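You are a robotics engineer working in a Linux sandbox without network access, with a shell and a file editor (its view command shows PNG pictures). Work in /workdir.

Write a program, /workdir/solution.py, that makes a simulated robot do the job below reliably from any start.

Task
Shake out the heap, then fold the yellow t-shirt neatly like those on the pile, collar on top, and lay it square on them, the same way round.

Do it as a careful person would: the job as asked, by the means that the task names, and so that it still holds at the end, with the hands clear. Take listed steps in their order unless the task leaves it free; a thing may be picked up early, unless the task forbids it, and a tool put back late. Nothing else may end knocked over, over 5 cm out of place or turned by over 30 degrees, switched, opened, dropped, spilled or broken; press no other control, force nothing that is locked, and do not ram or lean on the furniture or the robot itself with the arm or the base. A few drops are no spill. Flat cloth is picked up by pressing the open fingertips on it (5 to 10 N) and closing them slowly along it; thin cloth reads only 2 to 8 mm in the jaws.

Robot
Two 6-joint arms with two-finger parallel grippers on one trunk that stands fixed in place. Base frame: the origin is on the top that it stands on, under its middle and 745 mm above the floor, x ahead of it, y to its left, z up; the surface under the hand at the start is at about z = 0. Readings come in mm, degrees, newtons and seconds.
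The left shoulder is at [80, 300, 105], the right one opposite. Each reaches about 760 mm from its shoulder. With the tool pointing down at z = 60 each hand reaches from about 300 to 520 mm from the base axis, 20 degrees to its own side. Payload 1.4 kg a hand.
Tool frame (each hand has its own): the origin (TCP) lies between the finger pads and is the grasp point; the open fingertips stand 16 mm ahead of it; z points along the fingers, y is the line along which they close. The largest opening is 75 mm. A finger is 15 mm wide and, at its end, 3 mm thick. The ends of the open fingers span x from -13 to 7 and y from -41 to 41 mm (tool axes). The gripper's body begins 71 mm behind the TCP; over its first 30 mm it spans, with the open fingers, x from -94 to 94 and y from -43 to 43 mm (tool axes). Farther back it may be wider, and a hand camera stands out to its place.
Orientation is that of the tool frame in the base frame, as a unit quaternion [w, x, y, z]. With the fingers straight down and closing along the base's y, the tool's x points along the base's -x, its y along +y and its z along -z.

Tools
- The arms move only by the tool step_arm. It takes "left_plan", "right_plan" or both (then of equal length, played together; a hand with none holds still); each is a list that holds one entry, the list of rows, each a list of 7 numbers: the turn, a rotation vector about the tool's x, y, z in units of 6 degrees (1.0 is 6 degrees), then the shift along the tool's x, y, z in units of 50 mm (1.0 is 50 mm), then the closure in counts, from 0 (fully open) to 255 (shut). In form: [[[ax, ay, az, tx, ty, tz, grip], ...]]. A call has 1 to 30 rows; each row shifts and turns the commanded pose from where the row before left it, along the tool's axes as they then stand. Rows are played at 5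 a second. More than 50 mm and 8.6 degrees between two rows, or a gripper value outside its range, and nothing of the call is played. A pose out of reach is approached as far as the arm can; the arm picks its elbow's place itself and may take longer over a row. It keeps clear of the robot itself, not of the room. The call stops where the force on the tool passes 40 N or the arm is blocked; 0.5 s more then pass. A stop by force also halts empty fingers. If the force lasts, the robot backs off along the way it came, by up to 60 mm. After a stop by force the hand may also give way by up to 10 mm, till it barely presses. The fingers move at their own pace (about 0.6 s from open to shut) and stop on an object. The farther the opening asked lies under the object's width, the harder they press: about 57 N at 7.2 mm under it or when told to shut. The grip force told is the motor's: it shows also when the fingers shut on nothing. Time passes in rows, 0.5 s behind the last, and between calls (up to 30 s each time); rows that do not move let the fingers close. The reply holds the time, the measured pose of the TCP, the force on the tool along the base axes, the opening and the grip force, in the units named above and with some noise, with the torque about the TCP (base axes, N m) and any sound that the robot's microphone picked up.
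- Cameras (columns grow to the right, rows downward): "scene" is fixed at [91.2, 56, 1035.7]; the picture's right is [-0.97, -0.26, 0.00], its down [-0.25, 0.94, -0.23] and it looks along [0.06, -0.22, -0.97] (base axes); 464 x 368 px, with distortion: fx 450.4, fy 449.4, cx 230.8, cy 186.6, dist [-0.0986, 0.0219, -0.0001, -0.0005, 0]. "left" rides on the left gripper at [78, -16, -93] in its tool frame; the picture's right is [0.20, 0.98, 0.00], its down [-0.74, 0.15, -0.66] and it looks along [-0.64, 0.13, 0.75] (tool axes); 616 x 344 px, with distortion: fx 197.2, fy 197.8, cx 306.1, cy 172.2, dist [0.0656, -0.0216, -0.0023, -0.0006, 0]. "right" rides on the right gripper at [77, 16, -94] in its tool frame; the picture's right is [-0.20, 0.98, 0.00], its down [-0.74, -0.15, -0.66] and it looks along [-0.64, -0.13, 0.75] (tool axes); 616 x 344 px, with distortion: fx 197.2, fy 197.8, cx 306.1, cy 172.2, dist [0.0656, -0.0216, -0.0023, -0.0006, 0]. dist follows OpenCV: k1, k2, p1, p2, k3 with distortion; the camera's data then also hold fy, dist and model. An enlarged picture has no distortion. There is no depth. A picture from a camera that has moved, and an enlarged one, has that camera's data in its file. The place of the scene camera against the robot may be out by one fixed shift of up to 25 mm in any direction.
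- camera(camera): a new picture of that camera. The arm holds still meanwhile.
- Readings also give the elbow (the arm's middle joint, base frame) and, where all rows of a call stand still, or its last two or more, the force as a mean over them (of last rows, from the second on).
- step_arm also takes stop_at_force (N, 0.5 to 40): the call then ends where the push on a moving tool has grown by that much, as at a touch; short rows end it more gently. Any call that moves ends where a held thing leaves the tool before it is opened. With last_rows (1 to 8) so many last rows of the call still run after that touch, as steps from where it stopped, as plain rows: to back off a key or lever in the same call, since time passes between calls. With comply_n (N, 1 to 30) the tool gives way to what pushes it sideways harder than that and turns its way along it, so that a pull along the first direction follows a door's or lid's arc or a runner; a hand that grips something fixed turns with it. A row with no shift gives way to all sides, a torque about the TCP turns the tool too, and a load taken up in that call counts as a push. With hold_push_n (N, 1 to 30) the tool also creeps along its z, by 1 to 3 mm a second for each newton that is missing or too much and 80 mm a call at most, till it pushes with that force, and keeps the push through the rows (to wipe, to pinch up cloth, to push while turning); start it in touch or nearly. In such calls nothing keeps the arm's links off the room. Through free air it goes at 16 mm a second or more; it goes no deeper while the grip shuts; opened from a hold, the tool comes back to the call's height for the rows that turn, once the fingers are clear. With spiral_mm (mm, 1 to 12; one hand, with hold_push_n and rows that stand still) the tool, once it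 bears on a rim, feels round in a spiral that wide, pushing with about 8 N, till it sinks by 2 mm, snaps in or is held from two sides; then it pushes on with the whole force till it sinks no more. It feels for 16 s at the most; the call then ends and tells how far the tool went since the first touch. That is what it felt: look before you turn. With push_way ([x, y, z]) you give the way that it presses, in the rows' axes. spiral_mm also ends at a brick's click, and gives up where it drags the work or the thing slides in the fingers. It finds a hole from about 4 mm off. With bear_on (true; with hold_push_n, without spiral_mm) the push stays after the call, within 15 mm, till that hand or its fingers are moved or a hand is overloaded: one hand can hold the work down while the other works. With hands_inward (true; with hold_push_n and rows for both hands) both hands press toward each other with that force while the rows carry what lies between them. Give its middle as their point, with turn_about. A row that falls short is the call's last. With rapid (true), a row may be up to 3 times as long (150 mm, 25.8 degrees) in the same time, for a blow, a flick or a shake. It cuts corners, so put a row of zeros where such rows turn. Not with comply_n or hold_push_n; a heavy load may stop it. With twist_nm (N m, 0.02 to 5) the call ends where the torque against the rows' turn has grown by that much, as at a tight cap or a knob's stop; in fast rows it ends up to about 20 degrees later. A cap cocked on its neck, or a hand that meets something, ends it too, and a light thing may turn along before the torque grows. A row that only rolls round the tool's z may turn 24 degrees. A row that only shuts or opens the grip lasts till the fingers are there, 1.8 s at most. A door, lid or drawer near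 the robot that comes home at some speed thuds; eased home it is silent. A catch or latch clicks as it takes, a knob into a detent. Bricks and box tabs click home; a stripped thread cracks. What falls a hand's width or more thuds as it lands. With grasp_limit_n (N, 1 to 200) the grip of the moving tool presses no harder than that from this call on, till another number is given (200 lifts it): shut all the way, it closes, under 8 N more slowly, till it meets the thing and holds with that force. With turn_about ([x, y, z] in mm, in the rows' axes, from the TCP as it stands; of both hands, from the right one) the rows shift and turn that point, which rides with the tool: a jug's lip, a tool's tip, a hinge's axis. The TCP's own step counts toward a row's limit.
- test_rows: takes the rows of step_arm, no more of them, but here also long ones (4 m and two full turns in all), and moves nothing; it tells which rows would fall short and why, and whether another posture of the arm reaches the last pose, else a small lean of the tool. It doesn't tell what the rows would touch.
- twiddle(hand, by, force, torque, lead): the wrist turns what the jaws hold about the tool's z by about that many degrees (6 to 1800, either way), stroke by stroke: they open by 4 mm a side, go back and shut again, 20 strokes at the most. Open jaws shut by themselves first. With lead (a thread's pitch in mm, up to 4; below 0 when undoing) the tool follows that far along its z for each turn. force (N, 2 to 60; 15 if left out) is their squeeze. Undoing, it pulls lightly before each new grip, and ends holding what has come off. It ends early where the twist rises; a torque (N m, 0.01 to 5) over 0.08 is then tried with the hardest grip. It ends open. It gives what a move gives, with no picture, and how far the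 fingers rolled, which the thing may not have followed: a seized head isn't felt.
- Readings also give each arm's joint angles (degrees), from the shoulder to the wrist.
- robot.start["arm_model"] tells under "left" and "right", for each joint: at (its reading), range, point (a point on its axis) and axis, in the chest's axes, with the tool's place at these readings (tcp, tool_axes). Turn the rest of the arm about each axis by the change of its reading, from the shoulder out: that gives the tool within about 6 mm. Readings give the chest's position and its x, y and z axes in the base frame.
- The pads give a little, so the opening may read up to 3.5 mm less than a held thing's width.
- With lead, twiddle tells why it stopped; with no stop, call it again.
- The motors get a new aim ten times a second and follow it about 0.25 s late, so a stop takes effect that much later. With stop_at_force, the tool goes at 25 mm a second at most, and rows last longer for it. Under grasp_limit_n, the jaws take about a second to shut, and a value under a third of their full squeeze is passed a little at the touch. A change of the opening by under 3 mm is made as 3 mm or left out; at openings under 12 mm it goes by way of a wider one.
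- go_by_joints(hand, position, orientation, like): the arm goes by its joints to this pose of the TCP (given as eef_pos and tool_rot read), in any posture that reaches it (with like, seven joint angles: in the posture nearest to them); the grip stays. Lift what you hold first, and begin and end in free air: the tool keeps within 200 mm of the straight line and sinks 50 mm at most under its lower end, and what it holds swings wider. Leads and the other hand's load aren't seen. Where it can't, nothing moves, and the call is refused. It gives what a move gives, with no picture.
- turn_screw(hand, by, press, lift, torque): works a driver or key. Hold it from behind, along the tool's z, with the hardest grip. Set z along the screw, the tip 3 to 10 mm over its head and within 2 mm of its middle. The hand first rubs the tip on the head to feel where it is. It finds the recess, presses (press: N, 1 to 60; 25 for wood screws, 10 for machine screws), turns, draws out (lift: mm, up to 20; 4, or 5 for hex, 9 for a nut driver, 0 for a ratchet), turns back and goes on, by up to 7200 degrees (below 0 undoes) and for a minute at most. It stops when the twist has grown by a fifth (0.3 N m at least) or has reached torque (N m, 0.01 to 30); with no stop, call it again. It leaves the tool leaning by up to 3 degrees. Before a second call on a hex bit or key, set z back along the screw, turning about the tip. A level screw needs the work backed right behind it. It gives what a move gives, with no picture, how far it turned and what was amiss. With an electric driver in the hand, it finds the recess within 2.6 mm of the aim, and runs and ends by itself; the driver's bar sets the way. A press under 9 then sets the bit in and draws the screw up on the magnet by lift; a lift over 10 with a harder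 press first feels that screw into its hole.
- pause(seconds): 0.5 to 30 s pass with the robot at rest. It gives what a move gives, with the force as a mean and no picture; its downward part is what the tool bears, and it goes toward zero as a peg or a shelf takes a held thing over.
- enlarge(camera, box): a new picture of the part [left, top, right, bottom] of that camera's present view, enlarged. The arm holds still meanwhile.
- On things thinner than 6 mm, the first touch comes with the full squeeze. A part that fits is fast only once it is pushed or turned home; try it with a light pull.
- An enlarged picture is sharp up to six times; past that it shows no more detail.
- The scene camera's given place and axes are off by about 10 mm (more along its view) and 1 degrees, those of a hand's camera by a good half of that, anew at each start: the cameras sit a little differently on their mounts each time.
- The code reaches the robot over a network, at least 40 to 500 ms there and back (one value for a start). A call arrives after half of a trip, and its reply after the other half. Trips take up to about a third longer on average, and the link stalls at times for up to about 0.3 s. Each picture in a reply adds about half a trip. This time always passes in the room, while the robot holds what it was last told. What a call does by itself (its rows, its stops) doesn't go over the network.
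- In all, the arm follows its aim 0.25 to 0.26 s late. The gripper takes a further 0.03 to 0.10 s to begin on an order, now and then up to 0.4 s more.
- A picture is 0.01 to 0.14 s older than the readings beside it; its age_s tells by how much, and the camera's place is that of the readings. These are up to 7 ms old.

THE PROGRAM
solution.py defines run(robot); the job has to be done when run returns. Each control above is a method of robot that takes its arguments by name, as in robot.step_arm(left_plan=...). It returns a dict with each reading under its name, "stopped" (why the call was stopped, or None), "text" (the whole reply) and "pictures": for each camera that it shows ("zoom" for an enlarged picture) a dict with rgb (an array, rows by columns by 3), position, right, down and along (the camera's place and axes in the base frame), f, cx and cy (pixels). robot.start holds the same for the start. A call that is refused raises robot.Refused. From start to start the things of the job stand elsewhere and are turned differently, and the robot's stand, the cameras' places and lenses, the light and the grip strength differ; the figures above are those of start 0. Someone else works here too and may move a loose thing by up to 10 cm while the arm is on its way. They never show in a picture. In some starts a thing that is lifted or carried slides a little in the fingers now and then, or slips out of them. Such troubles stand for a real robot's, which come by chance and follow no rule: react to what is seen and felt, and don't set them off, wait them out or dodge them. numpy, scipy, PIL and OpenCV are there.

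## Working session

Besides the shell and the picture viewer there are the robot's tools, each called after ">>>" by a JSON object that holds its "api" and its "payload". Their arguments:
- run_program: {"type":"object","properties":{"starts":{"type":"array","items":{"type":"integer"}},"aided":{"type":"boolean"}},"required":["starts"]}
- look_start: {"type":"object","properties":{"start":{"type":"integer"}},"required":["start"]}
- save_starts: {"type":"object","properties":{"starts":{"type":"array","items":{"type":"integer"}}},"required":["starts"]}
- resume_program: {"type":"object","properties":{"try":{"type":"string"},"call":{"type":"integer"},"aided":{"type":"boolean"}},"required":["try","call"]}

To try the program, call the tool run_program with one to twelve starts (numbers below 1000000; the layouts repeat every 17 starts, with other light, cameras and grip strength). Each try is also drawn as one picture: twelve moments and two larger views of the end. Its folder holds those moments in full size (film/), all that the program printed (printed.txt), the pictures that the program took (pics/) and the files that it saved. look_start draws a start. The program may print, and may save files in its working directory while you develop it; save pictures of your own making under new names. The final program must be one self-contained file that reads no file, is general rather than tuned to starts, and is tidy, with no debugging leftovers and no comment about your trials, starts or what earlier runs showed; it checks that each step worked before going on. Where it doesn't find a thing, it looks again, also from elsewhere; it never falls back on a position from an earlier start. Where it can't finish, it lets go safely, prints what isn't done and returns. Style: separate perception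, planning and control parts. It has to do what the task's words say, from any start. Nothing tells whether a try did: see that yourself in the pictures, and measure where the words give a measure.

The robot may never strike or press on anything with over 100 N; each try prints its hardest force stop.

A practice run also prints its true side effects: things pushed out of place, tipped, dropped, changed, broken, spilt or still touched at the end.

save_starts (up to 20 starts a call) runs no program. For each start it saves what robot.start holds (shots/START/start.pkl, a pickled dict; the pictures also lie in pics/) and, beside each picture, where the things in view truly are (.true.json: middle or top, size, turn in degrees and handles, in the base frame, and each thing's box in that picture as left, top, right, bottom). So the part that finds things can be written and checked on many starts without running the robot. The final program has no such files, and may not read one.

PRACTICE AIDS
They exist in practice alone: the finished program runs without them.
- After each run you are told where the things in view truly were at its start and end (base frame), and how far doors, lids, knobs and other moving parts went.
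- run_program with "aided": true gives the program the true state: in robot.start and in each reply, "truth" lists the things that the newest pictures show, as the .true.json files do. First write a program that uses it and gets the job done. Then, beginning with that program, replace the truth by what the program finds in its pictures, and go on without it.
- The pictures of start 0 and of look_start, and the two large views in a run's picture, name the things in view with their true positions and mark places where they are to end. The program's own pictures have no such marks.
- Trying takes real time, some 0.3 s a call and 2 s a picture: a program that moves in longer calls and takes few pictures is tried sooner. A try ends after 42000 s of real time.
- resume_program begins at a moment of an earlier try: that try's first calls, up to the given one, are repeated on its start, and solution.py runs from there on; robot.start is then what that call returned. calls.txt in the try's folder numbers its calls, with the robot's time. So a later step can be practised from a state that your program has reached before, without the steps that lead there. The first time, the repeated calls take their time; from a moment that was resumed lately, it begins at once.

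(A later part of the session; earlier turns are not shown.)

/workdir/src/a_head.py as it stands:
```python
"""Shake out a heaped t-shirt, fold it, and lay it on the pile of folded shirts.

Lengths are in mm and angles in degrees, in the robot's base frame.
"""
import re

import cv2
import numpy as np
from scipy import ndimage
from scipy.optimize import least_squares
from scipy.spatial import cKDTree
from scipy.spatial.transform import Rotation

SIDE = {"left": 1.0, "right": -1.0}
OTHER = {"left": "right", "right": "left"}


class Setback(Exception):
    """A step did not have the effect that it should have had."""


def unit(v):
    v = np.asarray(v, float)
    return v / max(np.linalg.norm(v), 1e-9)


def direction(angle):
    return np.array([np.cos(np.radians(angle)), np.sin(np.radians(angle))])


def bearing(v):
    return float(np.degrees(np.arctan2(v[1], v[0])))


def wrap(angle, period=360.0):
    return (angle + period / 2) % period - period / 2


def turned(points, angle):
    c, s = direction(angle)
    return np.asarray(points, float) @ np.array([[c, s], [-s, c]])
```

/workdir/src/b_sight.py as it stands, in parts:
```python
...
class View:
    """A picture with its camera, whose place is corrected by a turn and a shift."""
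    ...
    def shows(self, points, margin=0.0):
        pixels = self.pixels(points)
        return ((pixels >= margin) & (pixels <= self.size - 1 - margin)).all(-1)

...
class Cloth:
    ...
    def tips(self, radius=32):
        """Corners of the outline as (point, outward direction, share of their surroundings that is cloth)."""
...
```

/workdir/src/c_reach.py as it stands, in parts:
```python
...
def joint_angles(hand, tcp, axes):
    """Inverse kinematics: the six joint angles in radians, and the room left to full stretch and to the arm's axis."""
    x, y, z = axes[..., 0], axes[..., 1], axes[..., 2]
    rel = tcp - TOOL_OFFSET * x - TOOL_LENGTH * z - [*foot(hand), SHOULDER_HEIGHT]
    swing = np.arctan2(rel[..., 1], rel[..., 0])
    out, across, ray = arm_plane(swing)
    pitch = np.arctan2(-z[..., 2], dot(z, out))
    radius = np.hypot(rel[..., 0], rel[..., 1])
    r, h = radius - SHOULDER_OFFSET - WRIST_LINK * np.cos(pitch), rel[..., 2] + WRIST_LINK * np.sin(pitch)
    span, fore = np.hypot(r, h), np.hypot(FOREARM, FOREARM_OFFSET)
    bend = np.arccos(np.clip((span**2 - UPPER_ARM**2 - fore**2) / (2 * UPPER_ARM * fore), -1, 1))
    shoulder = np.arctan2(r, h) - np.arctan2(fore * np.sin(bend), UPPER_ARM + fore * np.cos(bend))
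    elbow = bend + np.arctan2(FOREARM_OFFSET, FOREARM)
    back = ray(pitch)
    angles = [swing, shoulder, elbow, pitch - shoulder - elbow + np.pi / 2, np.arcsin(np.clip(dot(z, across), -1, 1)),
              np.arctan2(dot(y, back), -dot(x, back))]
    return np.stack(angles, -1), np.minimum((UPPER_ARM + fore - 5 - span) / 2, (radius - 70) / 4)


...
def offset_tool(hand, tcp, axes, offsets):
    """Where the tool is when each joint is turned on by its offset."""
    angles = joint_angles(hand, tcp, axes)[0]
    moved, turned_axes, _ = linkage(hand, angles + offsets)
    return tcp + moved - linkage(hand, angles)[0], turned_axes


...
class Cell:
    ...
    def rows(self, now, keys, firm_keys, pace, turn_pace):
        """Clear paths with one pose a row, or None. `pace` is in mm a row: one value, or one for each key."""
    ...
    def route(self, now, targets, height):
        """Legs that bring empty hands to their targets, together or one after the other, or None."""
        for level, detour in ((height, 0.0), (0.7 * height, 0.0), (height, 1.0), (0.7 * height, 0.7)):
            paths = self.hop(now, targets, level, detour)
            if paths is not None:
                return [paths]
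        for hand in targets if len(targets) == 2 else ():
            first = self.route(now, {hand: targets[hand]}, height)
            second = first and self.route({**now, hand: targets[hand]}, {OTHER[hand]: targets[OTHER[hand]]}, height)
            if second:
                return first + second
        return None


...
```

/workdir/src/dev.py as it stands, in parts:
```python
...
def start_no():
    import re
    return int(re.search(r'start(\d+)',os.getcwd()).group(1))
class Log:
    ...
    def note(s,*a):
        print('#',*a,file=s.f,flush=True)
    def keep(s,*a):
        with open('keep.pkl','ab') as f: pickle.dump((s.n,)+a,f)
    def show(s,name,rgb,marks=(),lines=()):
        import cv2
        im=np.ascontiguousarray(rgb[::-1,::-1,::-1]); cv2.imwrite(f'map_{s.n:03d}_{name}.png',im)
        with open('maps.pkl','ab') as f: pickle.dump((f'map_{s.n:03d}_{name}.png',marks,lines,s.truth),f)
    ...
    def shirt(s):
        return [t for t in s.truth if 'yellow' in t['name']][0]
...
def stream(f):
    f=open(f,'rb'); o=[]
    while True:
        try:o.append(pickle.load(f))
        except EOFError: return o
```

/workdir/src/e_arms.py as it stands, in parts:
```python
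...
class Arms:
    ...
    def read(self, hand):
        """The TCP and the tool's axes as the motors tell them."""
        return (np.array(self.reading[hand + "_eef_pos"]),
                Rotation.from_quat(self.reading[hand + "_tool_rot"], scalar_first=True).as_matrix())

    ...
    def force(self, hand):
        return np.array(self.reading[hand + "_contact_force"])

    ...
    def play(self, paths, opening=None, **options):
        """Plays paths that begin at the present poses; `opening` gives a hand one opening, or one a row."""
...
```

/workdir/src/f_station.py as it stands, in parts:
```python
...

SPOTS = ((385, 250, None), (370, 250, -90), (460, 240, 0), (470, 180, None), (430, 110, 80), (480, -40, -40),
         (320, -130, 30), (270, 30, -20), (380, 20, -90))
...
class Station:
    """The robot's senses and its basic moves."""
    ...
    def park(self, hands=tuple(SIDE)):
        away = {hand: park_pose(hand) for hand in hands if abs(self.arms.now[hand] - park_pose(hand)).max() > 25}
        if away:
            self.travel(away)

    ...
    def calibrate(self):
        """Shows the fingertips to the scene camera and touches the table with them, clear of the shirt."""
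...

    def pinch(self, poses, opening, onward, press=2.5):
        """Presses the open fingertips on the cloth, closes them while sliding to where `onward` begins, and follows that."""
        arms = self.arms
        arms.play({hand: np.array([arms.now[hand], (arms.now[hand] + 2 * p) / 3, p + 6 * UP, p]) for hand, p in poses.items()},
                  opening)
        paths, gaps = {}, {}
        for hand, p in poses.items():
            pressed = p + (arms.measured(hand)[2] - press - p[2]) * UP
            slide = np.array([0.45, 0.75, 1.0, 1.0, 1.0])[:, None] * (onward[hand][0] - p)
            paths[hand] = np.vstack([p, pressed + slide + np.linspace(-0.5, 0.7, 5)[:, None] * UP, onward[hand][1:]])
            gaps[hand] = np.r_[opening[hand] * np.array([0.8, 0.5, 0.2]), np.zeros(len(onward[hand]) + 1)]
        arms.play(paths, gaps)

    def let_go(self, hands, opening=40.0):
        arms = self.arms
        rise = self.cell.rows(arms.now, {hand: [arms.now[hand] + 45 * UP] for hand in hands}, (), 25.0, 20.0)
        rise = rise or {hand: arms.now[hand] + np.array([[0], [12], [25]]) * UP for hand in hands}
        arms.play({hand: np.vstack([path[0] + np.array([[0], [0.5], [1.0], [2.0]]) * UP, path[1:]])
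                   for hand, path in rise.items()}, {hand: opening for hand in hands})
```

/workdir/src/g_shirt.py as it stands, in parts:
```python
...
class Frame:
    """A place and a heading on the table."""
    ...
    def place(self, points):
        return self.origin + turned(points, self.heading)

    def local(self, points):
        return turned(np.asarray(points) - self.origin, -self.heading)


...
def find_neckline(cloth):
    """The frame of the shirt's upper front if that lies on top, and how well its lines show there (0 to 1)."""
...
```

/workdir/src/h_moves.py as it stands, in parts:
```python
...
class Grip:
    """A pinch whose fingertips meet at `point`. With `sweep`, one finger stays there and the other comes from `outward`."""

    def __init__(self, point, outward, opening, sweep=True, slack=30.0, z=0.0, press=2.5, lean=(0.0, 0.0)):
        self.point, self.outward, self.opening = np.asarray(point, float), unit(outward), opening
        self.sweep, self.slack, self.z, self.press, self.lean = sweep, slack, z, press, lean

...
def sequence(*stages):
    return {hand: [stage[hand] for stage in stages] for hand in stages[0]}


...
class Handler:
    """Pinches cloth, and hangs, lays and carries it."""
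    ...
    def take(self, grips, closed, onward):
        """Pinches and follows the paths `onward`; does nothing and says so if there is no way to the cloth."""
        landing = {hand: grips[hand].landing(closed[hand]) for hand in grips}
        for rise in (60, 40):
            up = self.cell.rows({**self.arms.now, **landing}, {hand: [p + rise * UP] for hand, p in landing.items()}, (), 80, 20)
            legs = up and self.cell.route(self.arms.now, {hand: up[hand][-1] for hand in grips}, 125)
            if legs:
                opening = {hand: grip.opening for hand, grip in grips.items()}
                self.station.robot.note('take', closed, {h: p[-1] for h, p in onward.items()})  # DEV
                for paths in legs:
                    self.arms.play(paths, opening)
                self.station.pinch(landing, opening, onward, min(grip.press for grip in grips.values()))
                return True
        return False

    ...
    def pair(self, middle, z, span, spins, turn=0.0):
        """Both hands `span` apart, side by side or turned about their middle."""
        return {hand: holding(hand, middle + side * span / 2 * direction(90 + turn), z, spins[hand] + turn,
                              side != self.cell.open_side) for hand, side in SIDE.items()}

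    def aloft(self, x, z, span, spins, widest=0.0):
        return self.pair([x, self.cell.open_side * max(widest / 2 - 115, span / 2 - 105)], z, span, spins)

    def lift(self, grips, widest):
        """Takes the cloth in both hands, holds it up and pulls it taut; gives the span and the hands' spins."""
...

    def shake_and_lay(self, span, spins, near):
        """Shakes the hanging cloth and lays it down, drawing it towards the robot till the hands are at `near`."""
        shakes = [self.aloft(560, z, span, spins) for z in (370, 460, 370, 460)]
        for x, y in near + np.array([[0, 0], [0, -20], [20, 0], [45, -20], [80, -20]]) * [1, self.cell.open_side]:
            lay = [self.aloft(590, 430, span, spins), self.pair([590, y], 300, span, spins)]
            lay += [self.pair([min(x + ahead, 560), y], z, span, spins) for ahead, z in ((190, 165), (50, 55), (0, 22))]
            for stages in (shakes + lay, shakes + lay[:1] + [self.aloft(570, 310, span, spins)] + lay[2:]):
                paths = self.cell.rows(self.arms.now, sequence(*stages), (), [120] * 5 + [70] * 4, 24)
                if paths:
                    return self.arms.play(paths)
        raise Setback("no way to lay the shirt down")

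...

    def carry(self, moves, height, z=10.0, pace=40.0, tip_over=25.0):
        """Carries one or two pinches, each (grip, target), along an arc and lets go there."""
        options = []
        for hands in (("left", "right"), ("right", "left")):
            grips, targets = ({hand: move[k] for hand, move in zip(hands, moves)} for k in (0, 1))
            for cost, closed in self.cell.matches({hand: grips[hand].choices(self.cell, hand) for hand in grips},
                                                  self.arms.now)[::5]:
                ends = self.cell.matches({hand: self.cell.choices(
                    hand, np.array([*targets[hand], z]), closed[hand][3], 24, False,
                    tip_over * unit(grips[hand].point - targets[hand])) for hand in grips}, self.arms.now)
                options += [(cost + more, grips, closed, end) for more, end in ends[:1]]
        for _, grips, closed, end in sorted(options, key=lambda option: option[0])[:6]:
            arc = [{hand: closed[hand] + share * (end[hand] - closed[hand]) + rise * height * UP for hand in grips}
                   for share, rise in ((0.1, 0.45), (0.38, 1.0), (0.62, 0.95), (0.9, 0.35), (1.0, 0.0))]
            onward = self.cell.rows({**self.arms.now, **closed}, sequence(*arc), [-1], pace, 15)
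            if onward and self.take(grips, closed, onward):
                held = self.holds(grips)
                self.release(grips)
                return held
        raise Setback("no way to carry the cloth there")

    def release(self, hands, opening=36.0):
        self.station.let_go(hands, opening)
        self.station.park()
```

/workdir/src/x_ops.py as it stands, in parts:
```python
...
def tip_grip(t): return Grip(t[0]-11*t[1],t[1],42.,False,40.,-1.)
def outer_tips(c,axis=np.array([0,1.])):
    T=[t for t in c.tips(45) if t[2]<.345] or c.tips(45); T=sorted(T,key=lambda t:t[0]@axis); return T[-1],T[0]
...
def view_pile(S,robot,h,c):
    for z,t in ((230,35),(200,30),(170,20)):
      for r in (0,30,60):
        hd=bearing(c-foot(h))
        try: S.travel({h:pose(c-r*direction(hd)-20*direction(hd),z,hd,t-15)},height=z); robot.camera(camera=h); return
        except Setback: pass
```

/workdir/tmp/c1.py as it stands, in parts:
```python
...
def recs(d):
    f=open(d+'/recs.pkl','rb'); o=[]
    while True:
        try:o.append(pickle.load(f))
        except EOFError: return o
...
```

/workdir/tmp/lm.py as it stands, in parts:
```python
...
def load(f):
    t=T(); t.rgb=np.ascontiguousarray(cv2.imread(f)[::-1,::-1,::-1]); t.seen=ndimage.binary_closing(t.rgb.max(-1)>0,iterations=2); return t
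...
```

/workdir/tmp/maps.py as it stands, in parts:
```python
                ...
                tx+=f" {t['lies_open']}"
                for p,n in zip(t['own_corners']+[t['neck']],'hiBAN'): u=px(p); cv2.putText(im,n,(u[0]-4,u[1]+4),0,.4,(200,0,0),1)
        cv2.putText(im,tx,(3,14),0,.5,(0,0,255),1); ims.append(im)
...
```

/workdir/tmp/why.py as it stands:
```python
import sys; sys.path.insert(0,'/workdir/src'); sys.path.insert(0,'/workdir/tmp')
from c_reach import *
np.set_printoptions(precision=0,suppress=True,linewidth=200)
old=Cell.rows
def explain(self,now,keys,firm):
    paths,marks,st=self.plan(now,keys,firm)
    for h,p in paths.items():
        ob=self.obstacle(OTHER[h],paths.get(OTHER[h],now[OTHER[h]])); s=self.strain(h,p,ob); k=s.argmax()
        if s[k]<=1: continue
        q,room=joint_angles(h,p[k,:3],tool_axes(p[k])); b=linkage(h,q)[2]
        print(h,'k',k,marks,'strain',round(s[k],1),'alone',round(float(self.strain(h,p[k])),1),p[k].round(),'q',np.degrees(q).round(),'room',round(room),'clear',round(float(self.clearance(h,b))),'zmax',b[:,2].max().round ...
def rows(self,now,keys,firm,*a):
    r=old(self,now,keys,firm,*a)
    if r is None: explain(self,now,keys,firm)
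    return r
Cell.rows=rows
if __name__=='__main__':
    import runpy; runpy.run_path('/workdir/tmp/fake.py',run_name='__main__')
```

View /workdir/tmp/a.png

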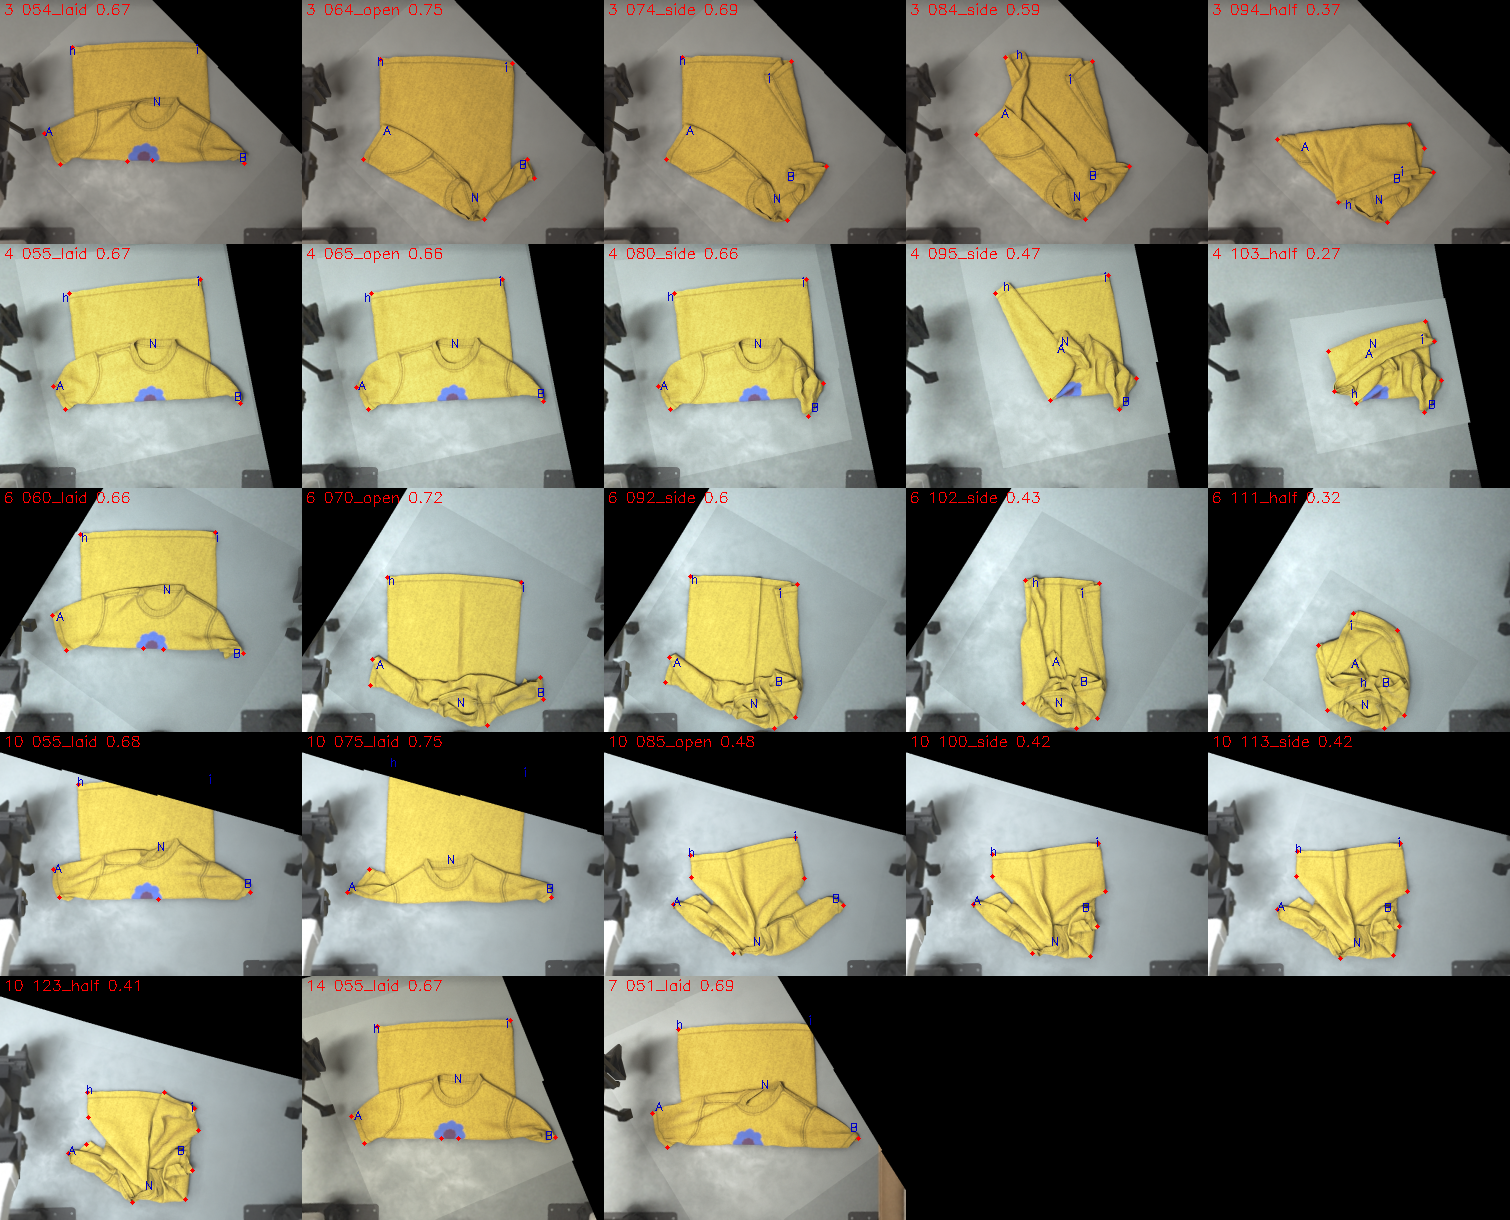

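```bash
cd /workdir; python tmp/maps.py 012_start0,012_start1,012_start5,012_start8,012_start15,012_start13 laid,open 6 0.35 60 640 -340 380; cat > tmp/gaps.py <<'E'
import sys,re,glob
for d in sys.argv[1:]:
    L=open(glob.glob(f'/workdir/runs/{d}')[0]+'/log.txt').read().split('\n'); print(d)
    for i,l in enumerate(L):
        if re.search(r'_plan=3 ',l) and any(x.startswith('# take') for x in L[max(i-5,0):i]) and 'step_arm' in L[i+1]:
            print('  ',l.split()[0],re.findall(r'\| (\w) \[\S+ \S+ (\S+)\] F=\[\S+ \S+ (\S+)\] gap=(\S+)',l),'->',re.findall(r'gap=(\S+)',L[i+1]),L[i+1].partition('STOP')[2][:70])
E
python tmp/gaps.py 012_start3 012_start4 012_start6 012_start10 012_start5 | tr -d "'" | cut -c1-170
```

```text
012_start3
   37 [(l, 18.9, 2, 42.5), (r, 20.0, 12, 42.5)] -> [2.0, 2.3] 
   56 [(l, 18.2, 2, 25.7), (r, 20.8, 4, 25.4)] -> [0.0, 1.6] 
   66 [(l, 21.4, 8, 33.1), (r, 18.8, 8, 29.6)] -> [1.2, 2.0] 
   76 [(l, 16.9, 1, 30.0), (r, 23.4, 6, 35.9)] -> [2.3, 0.0] 
   86 [(l, 20.4, 1, 35.5), (r, 20.0, 7, 35.9)] -> [1.6, 2.0] 
   96 [(l, 21.3, 1, 49.5)] -> [0.0] 
012_start4
   39 [(l, 19.4, 21, 42.1), (r, 20.0, 20, 41.4)] -> [2.4, 2.0] 
   41 [(l, 439.1, 0, 2.4), (r, 449.2, -2, 2.0)] -> [2.4, 2.0]  stopped in row 17 (right hand): the force on the tool changed by as m
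   57 [(l, 15.5, 2, 20.3), (r, 20.6, 7, 20.0)] -> [0.8, 0.0] 
   67 [(r, 17.7, 4, 33.0)] -> [3.2] 
   72 [(r, 16.9, 1, 30.2)] -> [0.0] 
   82 [(l, 16.9, 6, 32.8)] -> [2.9] 
   87 [(l, 18.0, 0, 30.0)] -> [0.0] 
   97 [(l, 19.4, 2, 36.0), (r, 16.5, 2, 36.0)] -> [2.4, 2.4] 
   105 [(l, 17.7, 0, 50.3)] -> [0.0] 
012_start6
   41 [(l, 19.2, 16, 42.0), (r, 19.1, 11, 41.5)] -> [2.0, 2.6] 
   62 [(l, 23.1, 4, 24.1), (r, 21.4, 2, 24.4)] -> [1.7, 2.0] 
   72 [(l, 23.6, 9, 35.7), (r, 18.9, 0, 30.2)] -> [0.0, 2.3] 
   79 [(r, 19.5, 7, 33.1)] -> [1.4] 
   84 [(r, 17.6, 1, 30.4)] -> [0.0] 
   94 [(l, 20.1, 14, 32.8), (r, 16.7, 6, 29.9)] -> [1.7, 2.6] 
   104 [(l, 22.7, 4, 35.7), (r, 19.8, 4, 35.4)] -> [1.7, 0.0]  stopped in row 9 (right hand): the held thing left the tool; the comm
   113 [(l, 21.4, 4, 49.6)] -> [0.0] 
012_start10
   40 [(l, 22.9, 32, 41.8), (r, 23.4, 8, 42.2)] -> [1.5, 1.9] 
   57 [(l, 19.2, 14, 42.2), (r, 22.4, 5, 42.2)] -> [2.2, 3.3] 
   77 [(l, 18.7, 10, 30.3)] -> [2.2] 
   87 [(l, 31.9, 19, 34.8)] -> [1.9] 
   92 [(r, 16.9, 4, 30.3)] -> [0.0] 
   102 [(l, 18.0, 20, 32.9)] -> [0.7] 
   107 [(l, 16.3, 8, 30.0)] -> [0.0] 
   115 [(l, 23.4, 14, 35.9), (r, 18.5, 6, 35.9)] -> [0.0, 2.6] 
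   125 [(l, 22.3, 9, 50.0)] -> [3.0] 
012_start5
   44 [(l, 19.2, 23, 42.1), (r, 22.9, 14, 41.6)] -> [1.8, 2.0] 
   62 [(l, 20.9, 9, 41.7), (r, 25.4, 1, 42.0)] -> [2.8, 1.8] 
   79 [(r, 24.0, 0, 29.8)] -> [1.9] 
   87 [(l, 17.1, 1, 29.7), (r, 24.0, 21, 33.0)] -> [0.0, 4.6] 
   97 [(l, 23.3, 11, 33.0), (r, 16.5, 0, 29.6)] -> [2.8, 0.0] 
   107 [(l, 19.5, 5, 35.8), (r, 22.2, 1, 36.0)] -> [1.6, 0.0] 
   117 [(r, 23.9, 3, 70.0)] -> [0.0] 
```

View /workdir/tmp/a.png

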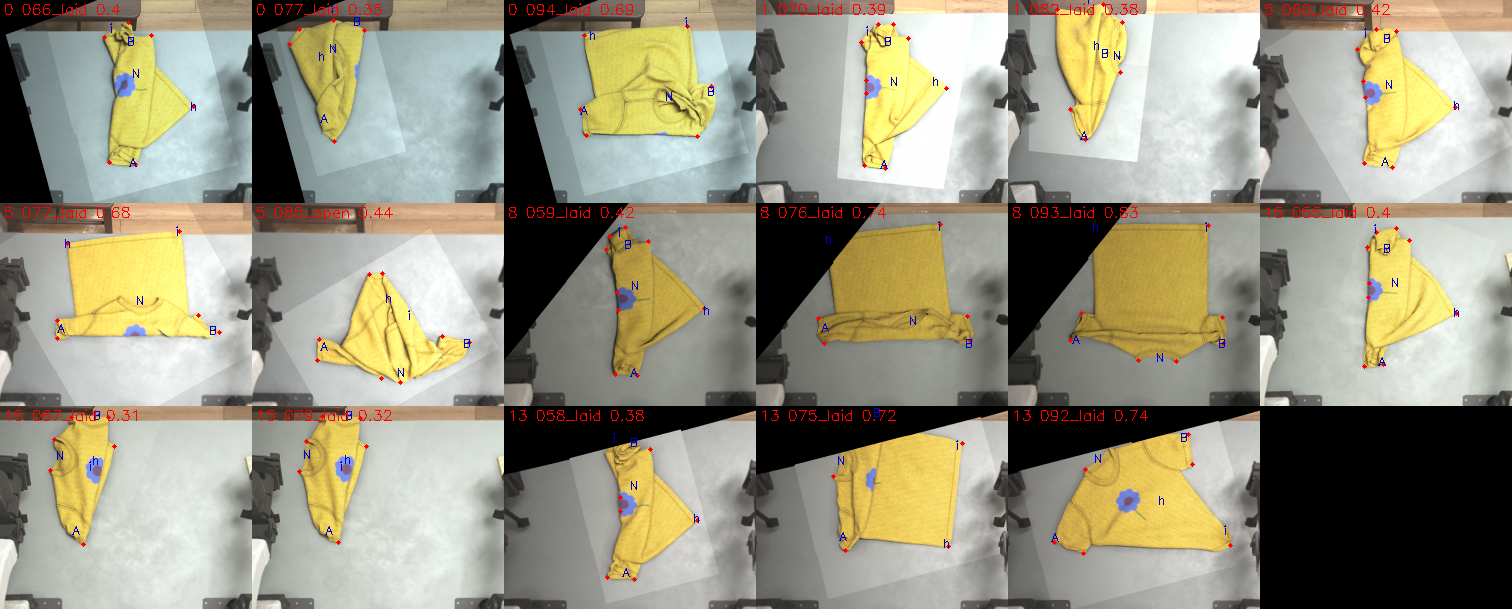

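```bash
cd /workdir
cat > tmp/c16.py <<'E'
import sys,glob,re; sys.path.insert(0,'/workdir/src')
from f_station import *
from dev import stream
O=[]
for d in sorted(glob.glob('/workdir/runs/'+sys.argv[1]+'_*')):
    off=[k[2] for k in stream(d+'/keep.pkl') if k[1]=='state'][0]; n0=[k[0] for k in stream(d+'/keep.pkl') if k[1]=='state'][0]
    R=[r for r in stream(d+'/recs.pkl') if r[1]=='step_arm' and r[0]>n0]
    for p,a,b in zip(R,R[1:],R[2:]):
        for h in SIDE:
            k=h+'_plan'
            if k in a[2] and k in b[2] and a[2][k][0][-1][6]<240 and b[2][k][0][-1][6]==255:
                t,ax=offset_tool(h,np.array(a[3][h+'_eef_pos']),Rotation.from_quat(a[3][h+'_tool_rot'],scalar_first=True).as_matrix(),off[h])
                O.append((round(a[3][h+'_finger_gap']/3)*3,round(t[2]+16*ax[2,2]-5.5*abs(ax[2,0]),1),round(a[3][h+'_contact_force'][2]),round(np.degrees(np.arccos(-ax[2,2]))),b[3][h+'_finger_gap'],d.split('start')[1]+':'+str(a[0])))
for ok in (0,1):
    print('ok' if ok else 'empty',' '.join(f'[{o[0]} z{o[1]} F{o[2]} t{o[3]}'+(']' if ok else f' {o[5]}]') for o in sorted(O) if (o[4]>.3)==ok and (not ok or o[0]!=42 or o[2]<8)))
print(sum(o[0]==42 for o in O))
E
python tmp/c16.py 012; cat > tmp/c17.py <<'E'
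import sys,glob,pickle; sys.path.insert(0,'/workdir/src')
from b_sight import *
for s in range(34):
    v=View(pickle.load(open(f'/workdir/shots/{s}/start.pkl','rb'))['pictures']['scene'])
    print(s,[int(max([x for x in range(200,700,10) if v.shows(np.array([x,y,0.]))]+[0])) for y in (200,0,-200)],end=' ')
E
python tmp/c17.py
```

```text
empty [21 z4.0 F7 t8 4:57] [27 z5.1 F2 t48 3:56] [30 z0.1 F1 t8 5:87] [30 z0.5 F8 t0 10:107] [30 z0.6 F1 t32 4:72] [30 z0.7 F4 t1 10:92] [30 z1.0 F1 t0 6:84] [30 z1.5 F0 t7 5:97] [30 z2.5 F0 t8 4:87] [36 z3.3 F14 t23 10:115] [36 z3.4 F4 t8 6:104] [36 z4.3 F1 t1 5:107] [36 z5.9 F9 t40 6:72] [36 z6.9 F6 t25 3:76] [42 z1.3 F2 t40 15:57] [42 z1.4 F2 t49 15:69] [42 z3.6 F8 t25 15:69] [42 z3.8 F1 t40 1:72] [42 z7.0 F3 t41 0:68] [48 z5.4 F1 t9 3:96] [51 z3.7 F4 t16 6:113] [51 z7.4 F0 t48 4:105] [69 z3.4 F3 t16 5:117]
ok [21 z4.6 F2 t48] [24 z4.5 F4 t9] [24 z5.6 F4 t33] [24 z5.8 F2 t1] [30 z2.2 F1 t24] [30 z2.2 F8 t16] [30 z2.3 F0 t1] [30 z4.0 F10 t9] [30 z4.5 F6 t33] [30 z5.4 F0 t9] [33 z1.2 F6 t1] [33 z1.5 F7 t8] [33 z3.2 F4 t41] [33 z4.0 F14 t16] [33 z5.1 F20 t9] [33 z6.2 F8 t41] [33 z6.8 F11 t1] [33 z6.9 F21 t8] [36 z1.2 F2 t32] [36 z2.5 F6 t1] [36 z3.1 F7 t17] [36 z4.6 F2 t16] [36 z5.0 F5 t50] [36 z5.3 F1 t24] [36 z5.8 F4 t49] [36 z9.2 F19 t25] [42 z0.6 F2 t24] [42 z0.9 F6 t0] [42 z2.8 F1 t40] [42 z3.4 F2 t17] [42 z3.4 F3 t40] [42 z4.1 F7 t25] [42 z4.3 F5 t25] [42 z5.1 F2 t41] [42 z5.2 F5 t33] [42 z5.2 F6 t33] [42 z6.3 F5 t42] [42 z7.3 F1 t25] [51 z3.9 F9 t7]
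46
0 [600, 680, 690] 1 [690, 690, 690] 2 [690, 690, 690] 3 [690, 600, 390] 4 [670, 690, 400] 5 [690, 690, 690] 6 [500, 690, 690] 7 [690, 690, 390] 8 [380, 640, 690] 9 [690, 690, 690] 10 [570, 510, 450] 11 [590, 690, 690] 12 [690, 690, 690] 13 [500, 550, 600] 14 [680, 690, 380] 15 [690, 690, 690] 16 [460, 680, 690] 17 [650, 680, 690] 18 [400, 690, 690] 19 [640, 670, 690] 20 [690, 690, 440] 21 [690, 690, 690] 22 [690, 690, 690] 23 [690, 690, 690] 24 [690, 680, 370] 25 [690, 690, 690] 26 [680, 690, 320] 27 [580, 550, 520] 28 [480, 690, 690] 29 [690, 690, 690] 30 [540, 630, 690] 31 [690, 690, 690] 32 [690, 690, 690] 33 [690, 690, 690] 
```

```bash
cd /workdir; python - <<'E'
s=open('/workdir/src/f_station.py').read()
a=s.index("    def pinch(self"); b=s.index("    def let_go")
s=s[:a]+'''    def pinch(self, poses, opening, onward, press=11.0):
        """Presses the open fingertips on the cloth, closes them while sliding to where `onward` begins, and follows that."""
        arms = self.arms
        arms.play({hand: np.array([arms.now[hand], (arms.now[hand] + 2 * p) / 3, p + 8 * UP, p]) for hand, p in poses.items()},
                  opening)
        for _ in range(4):
            loose = [hand for hand in poses if arms.force(hand)[2] < 5]
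            if loose:
                arms.play({hand: arms.now[hand] - np.array([[0], [3.0]]) * UP for hand in loose})
        paths, gaps = {}, {}
        for hand, p in poses.items():
            pressed = arms.now[hand] + (arms.force(hand)[2] - press) / STIFFNESS * UP
            slide = np.array([0.4, 0.65, 0.85, 1.0, 1.0, 1.0])[:, None] * (onward[hand][0] - p)
            paths[hand] = np.vstack([arms.now[hand], pressed + slide, onward[hand][1:]])
            gaps[hand] = np.r_[opening[hand] * np.array([0.85, 0.62, 0.4, 0.18]), np.zeros(len(onward[hand]) + 1)]
        arms.play(paths, gaps)

'''+s[b:]
s=s.replace("SPOTS = (","STIFFNESS = 3.5\nSPOTS = (")
open('/workdir/src/f_station.py','w').write(s)
s=open('/workdir/src/h_moves.py').read()
s=s.replace("z=0.0, press=2.5,","z=-2.0,").replace("self.sweep, self.slack, self.z, self.press, self.lean = sweep, slack, z, press, lean","self.sweep, self.slack, self.z, self.lean = sweep, slack, z, lean").replace(", min(grip.press for grip in grips.values())","")
a=s.index("    def shake_and_lay"); b=s.index("    def carry")
s=s[:a]+'''    def lay(self, span, spins, length, near, shakes=2, pace=70.0):
        """Shakes cloth that hangs `length` from the hands, and lays it out by drawing the hands back to `near`."""
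        first = [self.aloft(560, z, span, spins) for z in (max(length, 370), 460) * shakes]
        first += [self.aloft(605, max(length + 30, 400), span, spins)]
        for x, y in near + np.array([[0, 0], [0, -20], [15, 0], [30, -10], [50, -20], [80, -20]]) * [1, self.cell.open_side]:
            course = [(605, length + 12), (555, length - 20), (min(x + 190, 480), 165), (x + 50, 55), (x, 20)]
            stages = [self.aloft(x, z, span, spins) if z > 295 else self.pair([x, y], z, span, spins) for x, z in course]
            paths = self.cell.rows(self.arms.now, sequence(*first, *stages), (), [120] * 2 * shakes + [25, 40, 35] + [pace] * 3, 24)
            if paths:
                return self.arms.play(paths)
        raise Setback("no way to lay the shirt down")

'''+s[b:]
open('/workdir/src/h_moves.py','w').write(s)
E
cat > solution.py <<'E'
import sys; sys.path.insert(0,'/workdir/src')
from x_ops import *
@guarded
def run(robot):
    s=start_no(); S=Station(robot); g=S.cell.open_side=1 if s%17 in (3,4,6,7,9,10,14,16) else -1; H=Handler(S); A=S.arms; fake='tmp' in os.getcwd()
    hemv,sh,sides,mode,tr={1:(0,0,1,'perp','mid'),2:(1,0,2,'par','corner'),5:(0,0,1,'par','wide'),12:(1,0,2,'perp','mid'),15:(2,0,1,'perp','corner'),22:(2,0,1,'par','wide'),
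        9:(0,80,1,'perp','par'),21:(1,100,1,'par','corner'),23:(0,125,1,'perp','par'),31:(2,90,1,'par','corner'),33:(0,-1,2,'par','mid'),27:(1,-1,2,'perp','wide')}[s]
    def look(n):
        c=S.look(); robot.show(n,c.rgb,[q[0] for q in c.tips(45)],[c.outline]); return c
    def attempt(f,*a,**k):
        n=robot.n
        try: return f(*a,**k) or True
        except Setback as e:
            robot.note('setback',f.__name__,e)
            if robot.n>n: H.release(list(SIDE))
    def frame(d,hem_only=False):
        t=robot.shirt(); own=np.array(t['own_corners'])[:2,:2]; N=np.array(t['neck'][:2])
        if fake: return d
        if not hem_only: return Frame(own.mean(0),bearing(N-own.mean(0)))
        n=turned(unit(own[0]-own[1]),90); n*=np.sign(n@(N-own[0])); return Frame(N-n*(n@(N-own[0])),bearing(n))
    def hang(grips,widest,length,near,shakes,pace,name):
        span,spins=H.lift(dict(zip(SIDE,grips)),widest); robot.note('span',span)
        H.lay(span,spins,length,np.array(near),shakes,pace); H.release(SIDE); return look(name)
    S.calibrate(); robot.keep('state',S.cell.offsets,S.correction); c=look('heap')
    c=hang([tip_grip(t) for t in outer_tips(c)],500,280,[215,20*g],2,70,'cuff')
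    own=sorted(np.array(robot.shirt()['own_corners'])[:2,:2],key=lambda p:-p[1]); G=[]
    if fake: own=[np.array([490,20.*g+q*160]) for q in (1,-1)]
    for p,q in zip(own,(1,-1)):
        T=[t for t in c.tips() if np.linalg.norm(t[0]-p)<25]; p=T[0][0] if T else p
        G.append(Grip(p-[13,q*34],[0,1],42,False,45) if hemv==2 else tip_grip((p,direction(45*q))))
    c=hang(G,340,400,[165,10*g],int(hemv==1),55,'hem')
    F=frame(Frame([150,10*g],0))
    if g>0:
        N,q=find_neckline(c); robot.note('neck',q); N=N if q>.55 and not fake else F; n=direction(N.heading+90)
        def edge(v):
            loc=N.local(c.outline); m=loc[abs(loc[:,1]-v)<4,0]; return N.place([(m.max() if len(m) and not fake else 385)-14,v])
        if sh>0:
            c=hang([Grip(edge(q*sh),turned(n,20*q),42,False,35) for q in (1,-1)],2*sh+25,375,[150,20],0,55,'shoulder'); F=frame(Frame([525,20],180),True)
        else:
            c=hang([Grip(edge(-92),n,42,False,35),Grip(F.place([18,-92]),n,42,False,35)],400,320,[190,0],1,60,'sidehang'); F=frame(Frame([280,-190],90),True)
    for sd in (g,-g):
        loc=F.local(c.outline)*[1,sd]; mv=[]; out=turned([0,sd],F.heading)
        if fake: loc=np.array([[0,161],[280,229]]) if sh>=0 or sd<0 else np.array([[0,92],[280,92]])
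        for m,hem in ((loc[loc[:,0]>170],0),(loc[loc[:,0]<90],1)):
            if not len(m) or m[:,1].max()<112: continue
            tip=m[m[:,1]>m[:,1].max()-22]; p=np.array([tip[:,0].min()+(24 if mode=='perp' else 27) if hem else min((tip[:,0].min()+tip[:,0].max())/2,320),m[:,1].max()-(28 if mode=='perp' else 14)])
            mv.append((Grip(F.place(p*[1,sd]),out,42,True,40) if mode=='perp' else Grip(F.place(p*[1,sd]),turned(out,90),42,False,45,lean=-20*out),F.place([p[0],(186-p[1])*sd]),.6*(p[1]-92)+5))
        if len(mv)<2 or sides==1 or not attempt(H.carry,mv,45.,11.,40.,35.):
            for m in mv: attempt(H.carry,[m],m[2],10.,40.,35.)
        c=look('side')
    loc=F.local(c.outline); m=loc[(loc[:,0]>10)&(loc[:,0]<50)]; vs=(-72,72) if fake else (m[:,1].min()+22,m[:,1].max()-22); top=415 if fake else loc[:,0].max()
    u0=[0,0] if fake else [loc[abs(loc[:,1]-v)<6,0].min() for v in vs]; fold=top-225
    if not attempt(H.carry,[(Grip(F.place([u+24,v]),turned([-1,.8*np.sign(v)],F.heading),46,True,40,0.),F.place([2*fold-u-24-4,v])) for u,v in zip(u0,vs)],95.,20.,50.):
        attempt(H.carry,[(Grip(F.place([18,np.mean(vs)]),direction(F.heading+90),70,False,30,0.),F.place([2*fold-22,np.mean(vs)]))],95.,20.,50.)
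    c=look('half'); loc=F.local(c.outline); lo,hi=np.percentile(loc,[3,97],axis=0)
    if fake: lo,hi=np.array([190,-92]),np.array([415,92])
    P=Frame(F.place([lo[0],(lo[1]+hi[1])/2]),F.heading); L=hi[0]-lo[0]; W=(hi[1]-lo[1])/2; d=direction(P.heading); h='left' if g>0 else 'right'
    t=[t for t in robot.start['truth'] if 'pink' in t['name']]
    if not t: view_pile(S,robot,h,np.array([100,580.])); t=[t for t in robot.truth if 'pink' in t['name']] or [dict(centre=[55,583],yaw=-104)]; S.park()
    t=t[0]; pile=Frame(t['centre'][:2]-L/2*direction(t['yaw']+90),t['yaw']+90)
    G={'mid':[(Grip(P.place([36,0]),-d,50,True,12,1.),1,45,0)],'wide':[(Grip(P.place([55,0]),-d,70,True,12,1.),1,45,0)],'par':[(Grip(P.place([14,0]),turned(d,90),50,False,12,1.),1,0,0)]}
    G['corner']=[(Grip(P.place([30,q*(W-26)]),turned([-1,.83*q],P.heading),50,True,12,1.),1,45,0) for q in (1,-1)]
    for grip,flip,want,tilt in G[tr]+G['mid']+G['corner']+G['par']:
        if attempt(transfer,H,robot,grip,P,L,pile,flip,want,tilt): break
    view_pile(S,robot,h,np.array(t['centre'][:2]))
E
cat > tmp/dry.sh <<'E'
cd /workdir; a=("$@"); n=$(( (${#a[@]}+1)/2 )); (python tmp/fake.py ${a[@]:0:n} > tmp/o1.txt 2>&1 & python tmp/fake.py ${a[@]:n} > tmp/o2.txt 2>&1; wait); cat tmp/o1.txt tmp/o2.txt | cut -c1-330
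E
bash tmp/dry.sh 1 2 5 12 15 22 9 21 23 31 33 27
```

```text
1 sim 113.8 cpu 8.8 ['File "/workdir/solution.py", line 31, in run', 'File "/workdir/solution.py", line 23, in hang', 'raise Setback(f"no clear path for the {\' and \'.join(targets)} hand")', 'a_head.Setback: no clear path for the left and right hand']
2 sim 90.2 cpu 6.9 ['File "/workdir/solution.py", line 31, in run', 'File "/workdir/solution.py", line 23, in hang', 'raise Setback(f"no clear path for the {\' and \'.join(targets)} hand")', 'a_head.Setback: no clear path for the left and right hand']
5 sim 100.0 cpu 7.7 ['File "/workdir/solution.py", line 31, in run', 'File "/workdir/solution.py", line 23, in hang', 'raise Setback(f"no clear path for the {\' and \'.join(targets)} hand")', 'a_head.Setback: no clear path for the left and right hand']
12 sim 111.2 cpu 9.3 ['File "/workdir/solution.py", line 31, in run', 'File "/workdir/solution.py", line 23, in hang', 'raise Setback(f"no clear path for the {\' and \'.join(targets)} hand")', 'a_head.Setback: no clear path for the left and right hand']
15 sim 170.0 cpu 7.6 ['# setback transfer no transfer']
22 sim 186.2 cpu 8.6 []
9 sim 99.0 cpu 8.7 ['File "/workdir/solution.py", line 31, in run', 'File "/workdir/solution.py", line 23, in hang', 'raise Setback(f"no clear path for the {\' and \'.join(targets)} hand")', 'a_head.Setback: no clear path for the left and right hand']
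21 sim 102.2 cpu 7.6 ['File "/workdir/solution.py", line 31, in run', 'File "/workdir/solution.py", line 23, in hang', 'raise Setback(f"no clear path for the {\' and \'.join(targets)} hand")', 'a_head.Setback: no clear path for the left and right hand']
23 sim 90.2 cpu 6.6 ['File "/workdir/solution.py", line 31, in run', 'File "/workdir/solution.py", line 23, in hang', 'raise Setback(f"no clear path for the {\' and \'.join(targets)} hand")', 'a_head.Setback: no clear path for the left and right hand']
31 sim 201.2 cpu 10.1 []
33 sim 90.4 cpu 8.8 ['File "/workdir/solution.py", line 31, in run', 'File "/workdir/solution.py", line 23, in hang', 'raise Setback(f"no clear path for the {\' and \'.join(targets)} hand")', 'a_head.Setback: no clear path for the left and right hand']
27 sim 90.6 cpu 6.7 ['File "/workdir/solution.py", line 31, in run', 'File "/workdir/solution.py", line 23, in hang', 'raise Setback(f"no clear path for the {\' and \'.join(targets)} hand")', 'a_head.Setback: no clear path for the left and right hand']
```

```bash
cd /workdir; python tmp/why.py 2 2>&1 | tail -14 | cut -c1-250 | head -8
```

```text
left k 5 [ 0  5 21 22] strain 1.3 alone 1.3 [215. 224. 130. -37.  47.  36.] q [-70.  -5. 126.  85.  55. -46.] room 34 clear -3 zmax 391.0 from [215. 224.  65. -37.   5.  32.] to [450. 310. 120.   0.  68.   0.]
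left k 1 [ 0  5 26 27] strain 1.0 alone 1.0 [165. 154.  78. -45.   9. -13.] q [-51. -26. 135.  55.  -1.  -7.] room 26 clear 0 zmax 382.0 from [165. 154.  65. -45.  21.  -1.] to [450. 310. 120.   0.  68.   0.]
left k 1 [ 0  2 23] strain 1.0 alone 1.0 [165. 154.  78. -45.   9. -13.] q [-51. -26. 135.  55.  -1.  -7.] room 26 clear 0 zmax 382.0 from [165. 154.  65. -45.  21.  -1.] to [450. 310. 120.   0.  68.   0.]
left k 1 [ 0  5 22 34 35] strain 1.0 alone 1.0 [165. 154.  78. -45.   9. -13.] q [-51. -26. 135.  55.  -1.  -7.] room 26 clear 0 zmax 382.0 from [165. 154.  65. -45.  21.  -1.] to [450. 310. 120.   0.  68.   0.]
left k 2 [ 0  2 16 27] strain 1.1 alone 1.1 [165. 154.  91. -45.   9. -13.] q [-51. -26. 132.  58.  -1.  -7.] room 26 clear -1 zmax 385.0 from [165. 154.  65. -45.  21.  -1.] to [450. 310. 120.   0.  68.   0.]
left k 1 [ 0  5 26 27] strain 1.1 alone 1.1 [165. 154.  78. -45.  15.  -7.] q [-59. -24. 134.  57.   9. -13.] room 28 clear -1 zmax 384.0 from [165. 154.  65. -45.  21.  -1.] to [450. 310. 120.   0.  68.   0.]
left k 1 [ 0  2 23] strain 1.1 alone 1.1 [165. 154.  78. -45.  15.  -7.] q [-59. -24. 134.  57.   9. -13.] room 28 clear -1 zmax 384.0 from [165. 154.  65. -45.  21.  -1.] to [450. 310. 120.   0.  68.   0.]
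left k 1 [ 0  5 22 34 35] strain 1.1 alone 1.1 [165. 154.  78. -45.  15.  -7.] q [-59. -24. 134.  57.   9. -13.] room 28 clear -1 zmax 384.0 from [165. 154.  65. -45.  21.  -1.] to [450. 310. 120.   0.  68.   0.]
```

```bash
cd /workdir; sed -i 's/(height, 1.0), (0.7 \* height, 0.7)):/(height, 1.0), (0.7 * height, 0.7), (0.0, 0.0), (0.0, 0.7)):/' src/c_reach.py; bash tmp/dry.sh 1 2 5 12 15 22 9 21 23 31 33 27; for s in 2 9 33; do grep -h "# take" tmp/f_start$s/log.txt | sed 's/array//g; s/  */ /g; s/\.[0-9]*//g' | cut -c1-220 | tail -n +2; done
```

```text
1 sim 189.8 cpu 13.6 []
2 sim 149.0 cpu 8.7 ['# setback transfer no transfer']
5 sim 178.4 cpu 9.8 []
12 sim 170.4 cpu 11.7 []
15 sim 170.0 cpu 7.9 ['# setback transfer no transfer']
22 sim 186.2 cpu 8.6 []
9 sim 194.6 cpu 11.0 []
21 sim 196.6 cpu 9.9 []
23 sim 183.2 cpu 9.9 []
31 sim 201.2 cpu 10.0 []
33 sim 152.2 cpu 12.1 []
27 sim 152.2 cpu 10.7 []
# take {'left': ([480, 133, 15, -45 , 5, -5]), 'right': ([ 480, -173, 15, 45 , 5, 5])} {'left': ([550 , 89, 455 , -45 , 102, 45]), 'right': ([ 550 , -199, 455 , 45 , 97, 19])}
# take {'left': ([ 177 , -150, 14, -90 , -0 , -24 ]), 'right': ([ 428, -233, 14, 78, 6, 31])} {'right': ([426, 11, 27, 66, 12, 29]), 'left': ([177 , -46, 27, -90 , -0 , -8 ])}
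# take {'left': ([ 432 , 215, 13, -101, -7, -39]), 'right': ([175, 130, 14, 78, 4, 23])} {'left': ([429, -32, 27, -89, 0, -24 ]), 'right': ([175, 20, 27, 78, 6, 31])}
# take {'left': ([182, 67, 15, 31, -34, -20]), 'right': ([177, -87, 16, 118, -11, 21])} {'right': ([502, -92, 35, 94, -3, 39]), 'left': ([495, 59, 36, 19, 22, 7])}
# take {'right': ([370 , -76 , 17 , 129, -0 , 0 ])} {'right': ([ 223, -376, 323, 29, 44, -30])}
# take {'left': ([480, 173, 15, -45 , 5, -5]), 'right': ([ 480, -133, 15, 45 , 5, 5])} {'left': ([550 , 199, 455 , -45 , 97, -19]), 'right': ([550 , -89, 455 , 45 , 102, -45])}
# take {'left': ([514, 88, 14, 11, 23, 4]), 'right': ([510, -71, 13, 6, 39, 4])} {'left': ([550 , 80 , 455 , 11, 90, -40]), 'right': ([ 550 , -105 , 455 , 6, 94, -54])}
# take {'right': ([ 251, -181 , 14, -0 , -24 , 0 ])} {'right': ([245, 35, 26, 6, 0, 0])}
# take {'right': ([ 496, -113 , 14, -0 , 16 , -0 ])} {'right': ([494, -33 , 26, -0 , 24 , -0 ])}
# take {'left': ([245, 221, 14, 0, 0, 0])} {'left': ([245, 5, 26, 0, 0, 0])}
# take {'left': ([496, 153 , 14, 0 , 16 , 0 ])} {'left': ([494, 72, 26, 6 , 23, 2])}
# take {'left': ([496, 97, 16, -51, 15 , -18]), 'right': ([494, -57, 16, 41, 24 , 21])} {'left': ([169, 97, 36, -57, 13 , -20]), 'right': ([164, -57, 35, 35, 32, 23])}
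# take {'left': ([321, 20, 17, -3, 0, -0])} {'left': ([190, 540, 289, -17 , 9, 30])}
# take {'left': ([480, 173, 15, -45 , 5, -5]), 'right': ([ 480, -133, 15, 45 , 5, 5])} {'left': ([550 , 199, 455 , -45 , 97, -19]), 'right': ([550 , -89, 455 , 45 , 102, -45])}
# take {'left': ([511, -78, 13, -17, 38, -12 ]), 'right': ([168, -82, 14, -0, 0, -0])} {'left': ([550 , 254 , 455 , 50 , 99 , -9]), 'right': ([550 , -84 , 455 , 56, 98, -41])}
# take {'left': ([490, 90 , 14, 0 , 16 , 0 ]), 'right': ([ 427, -163, 14, -0, 0, -0])} {'left': ([242, 90 , 27, 0 , 32 , 0 ]), 'right': ([ 307, -163 , 25, -0 , 48 , -0 ])}
# take {'left': ([ 202, -157, 15, -58, 20, -34]), 'right': ([ 353, -164, 16, 38, -6, -5 ])} {'right': ([345, 156, 36, 38, 25 , 20 ]), 'left': ([204, 174, 33, -76, 12, -54])}
# take {'left': ([277, 35, 17, 3 , 8 , 0])} {'left': ([278, 563, 264, 87 , 47, -2])}
```

```bash
cd /workdir; sed -i "s/+G\['corner'\]+G\['par'\]:/+G['corner']+G['par']+[(Grip(P.place([36,0]),-d,50,True,12,1.),0,45,0)]:/" solution.py; bash tmp/dry.sh 2 15
```

```text
2 sim 149.0 cpu 9.0 ['# setback transfer no transfer']
15 sim 170.0 cpu 7.8 ['# setback transfer no transfer']
```

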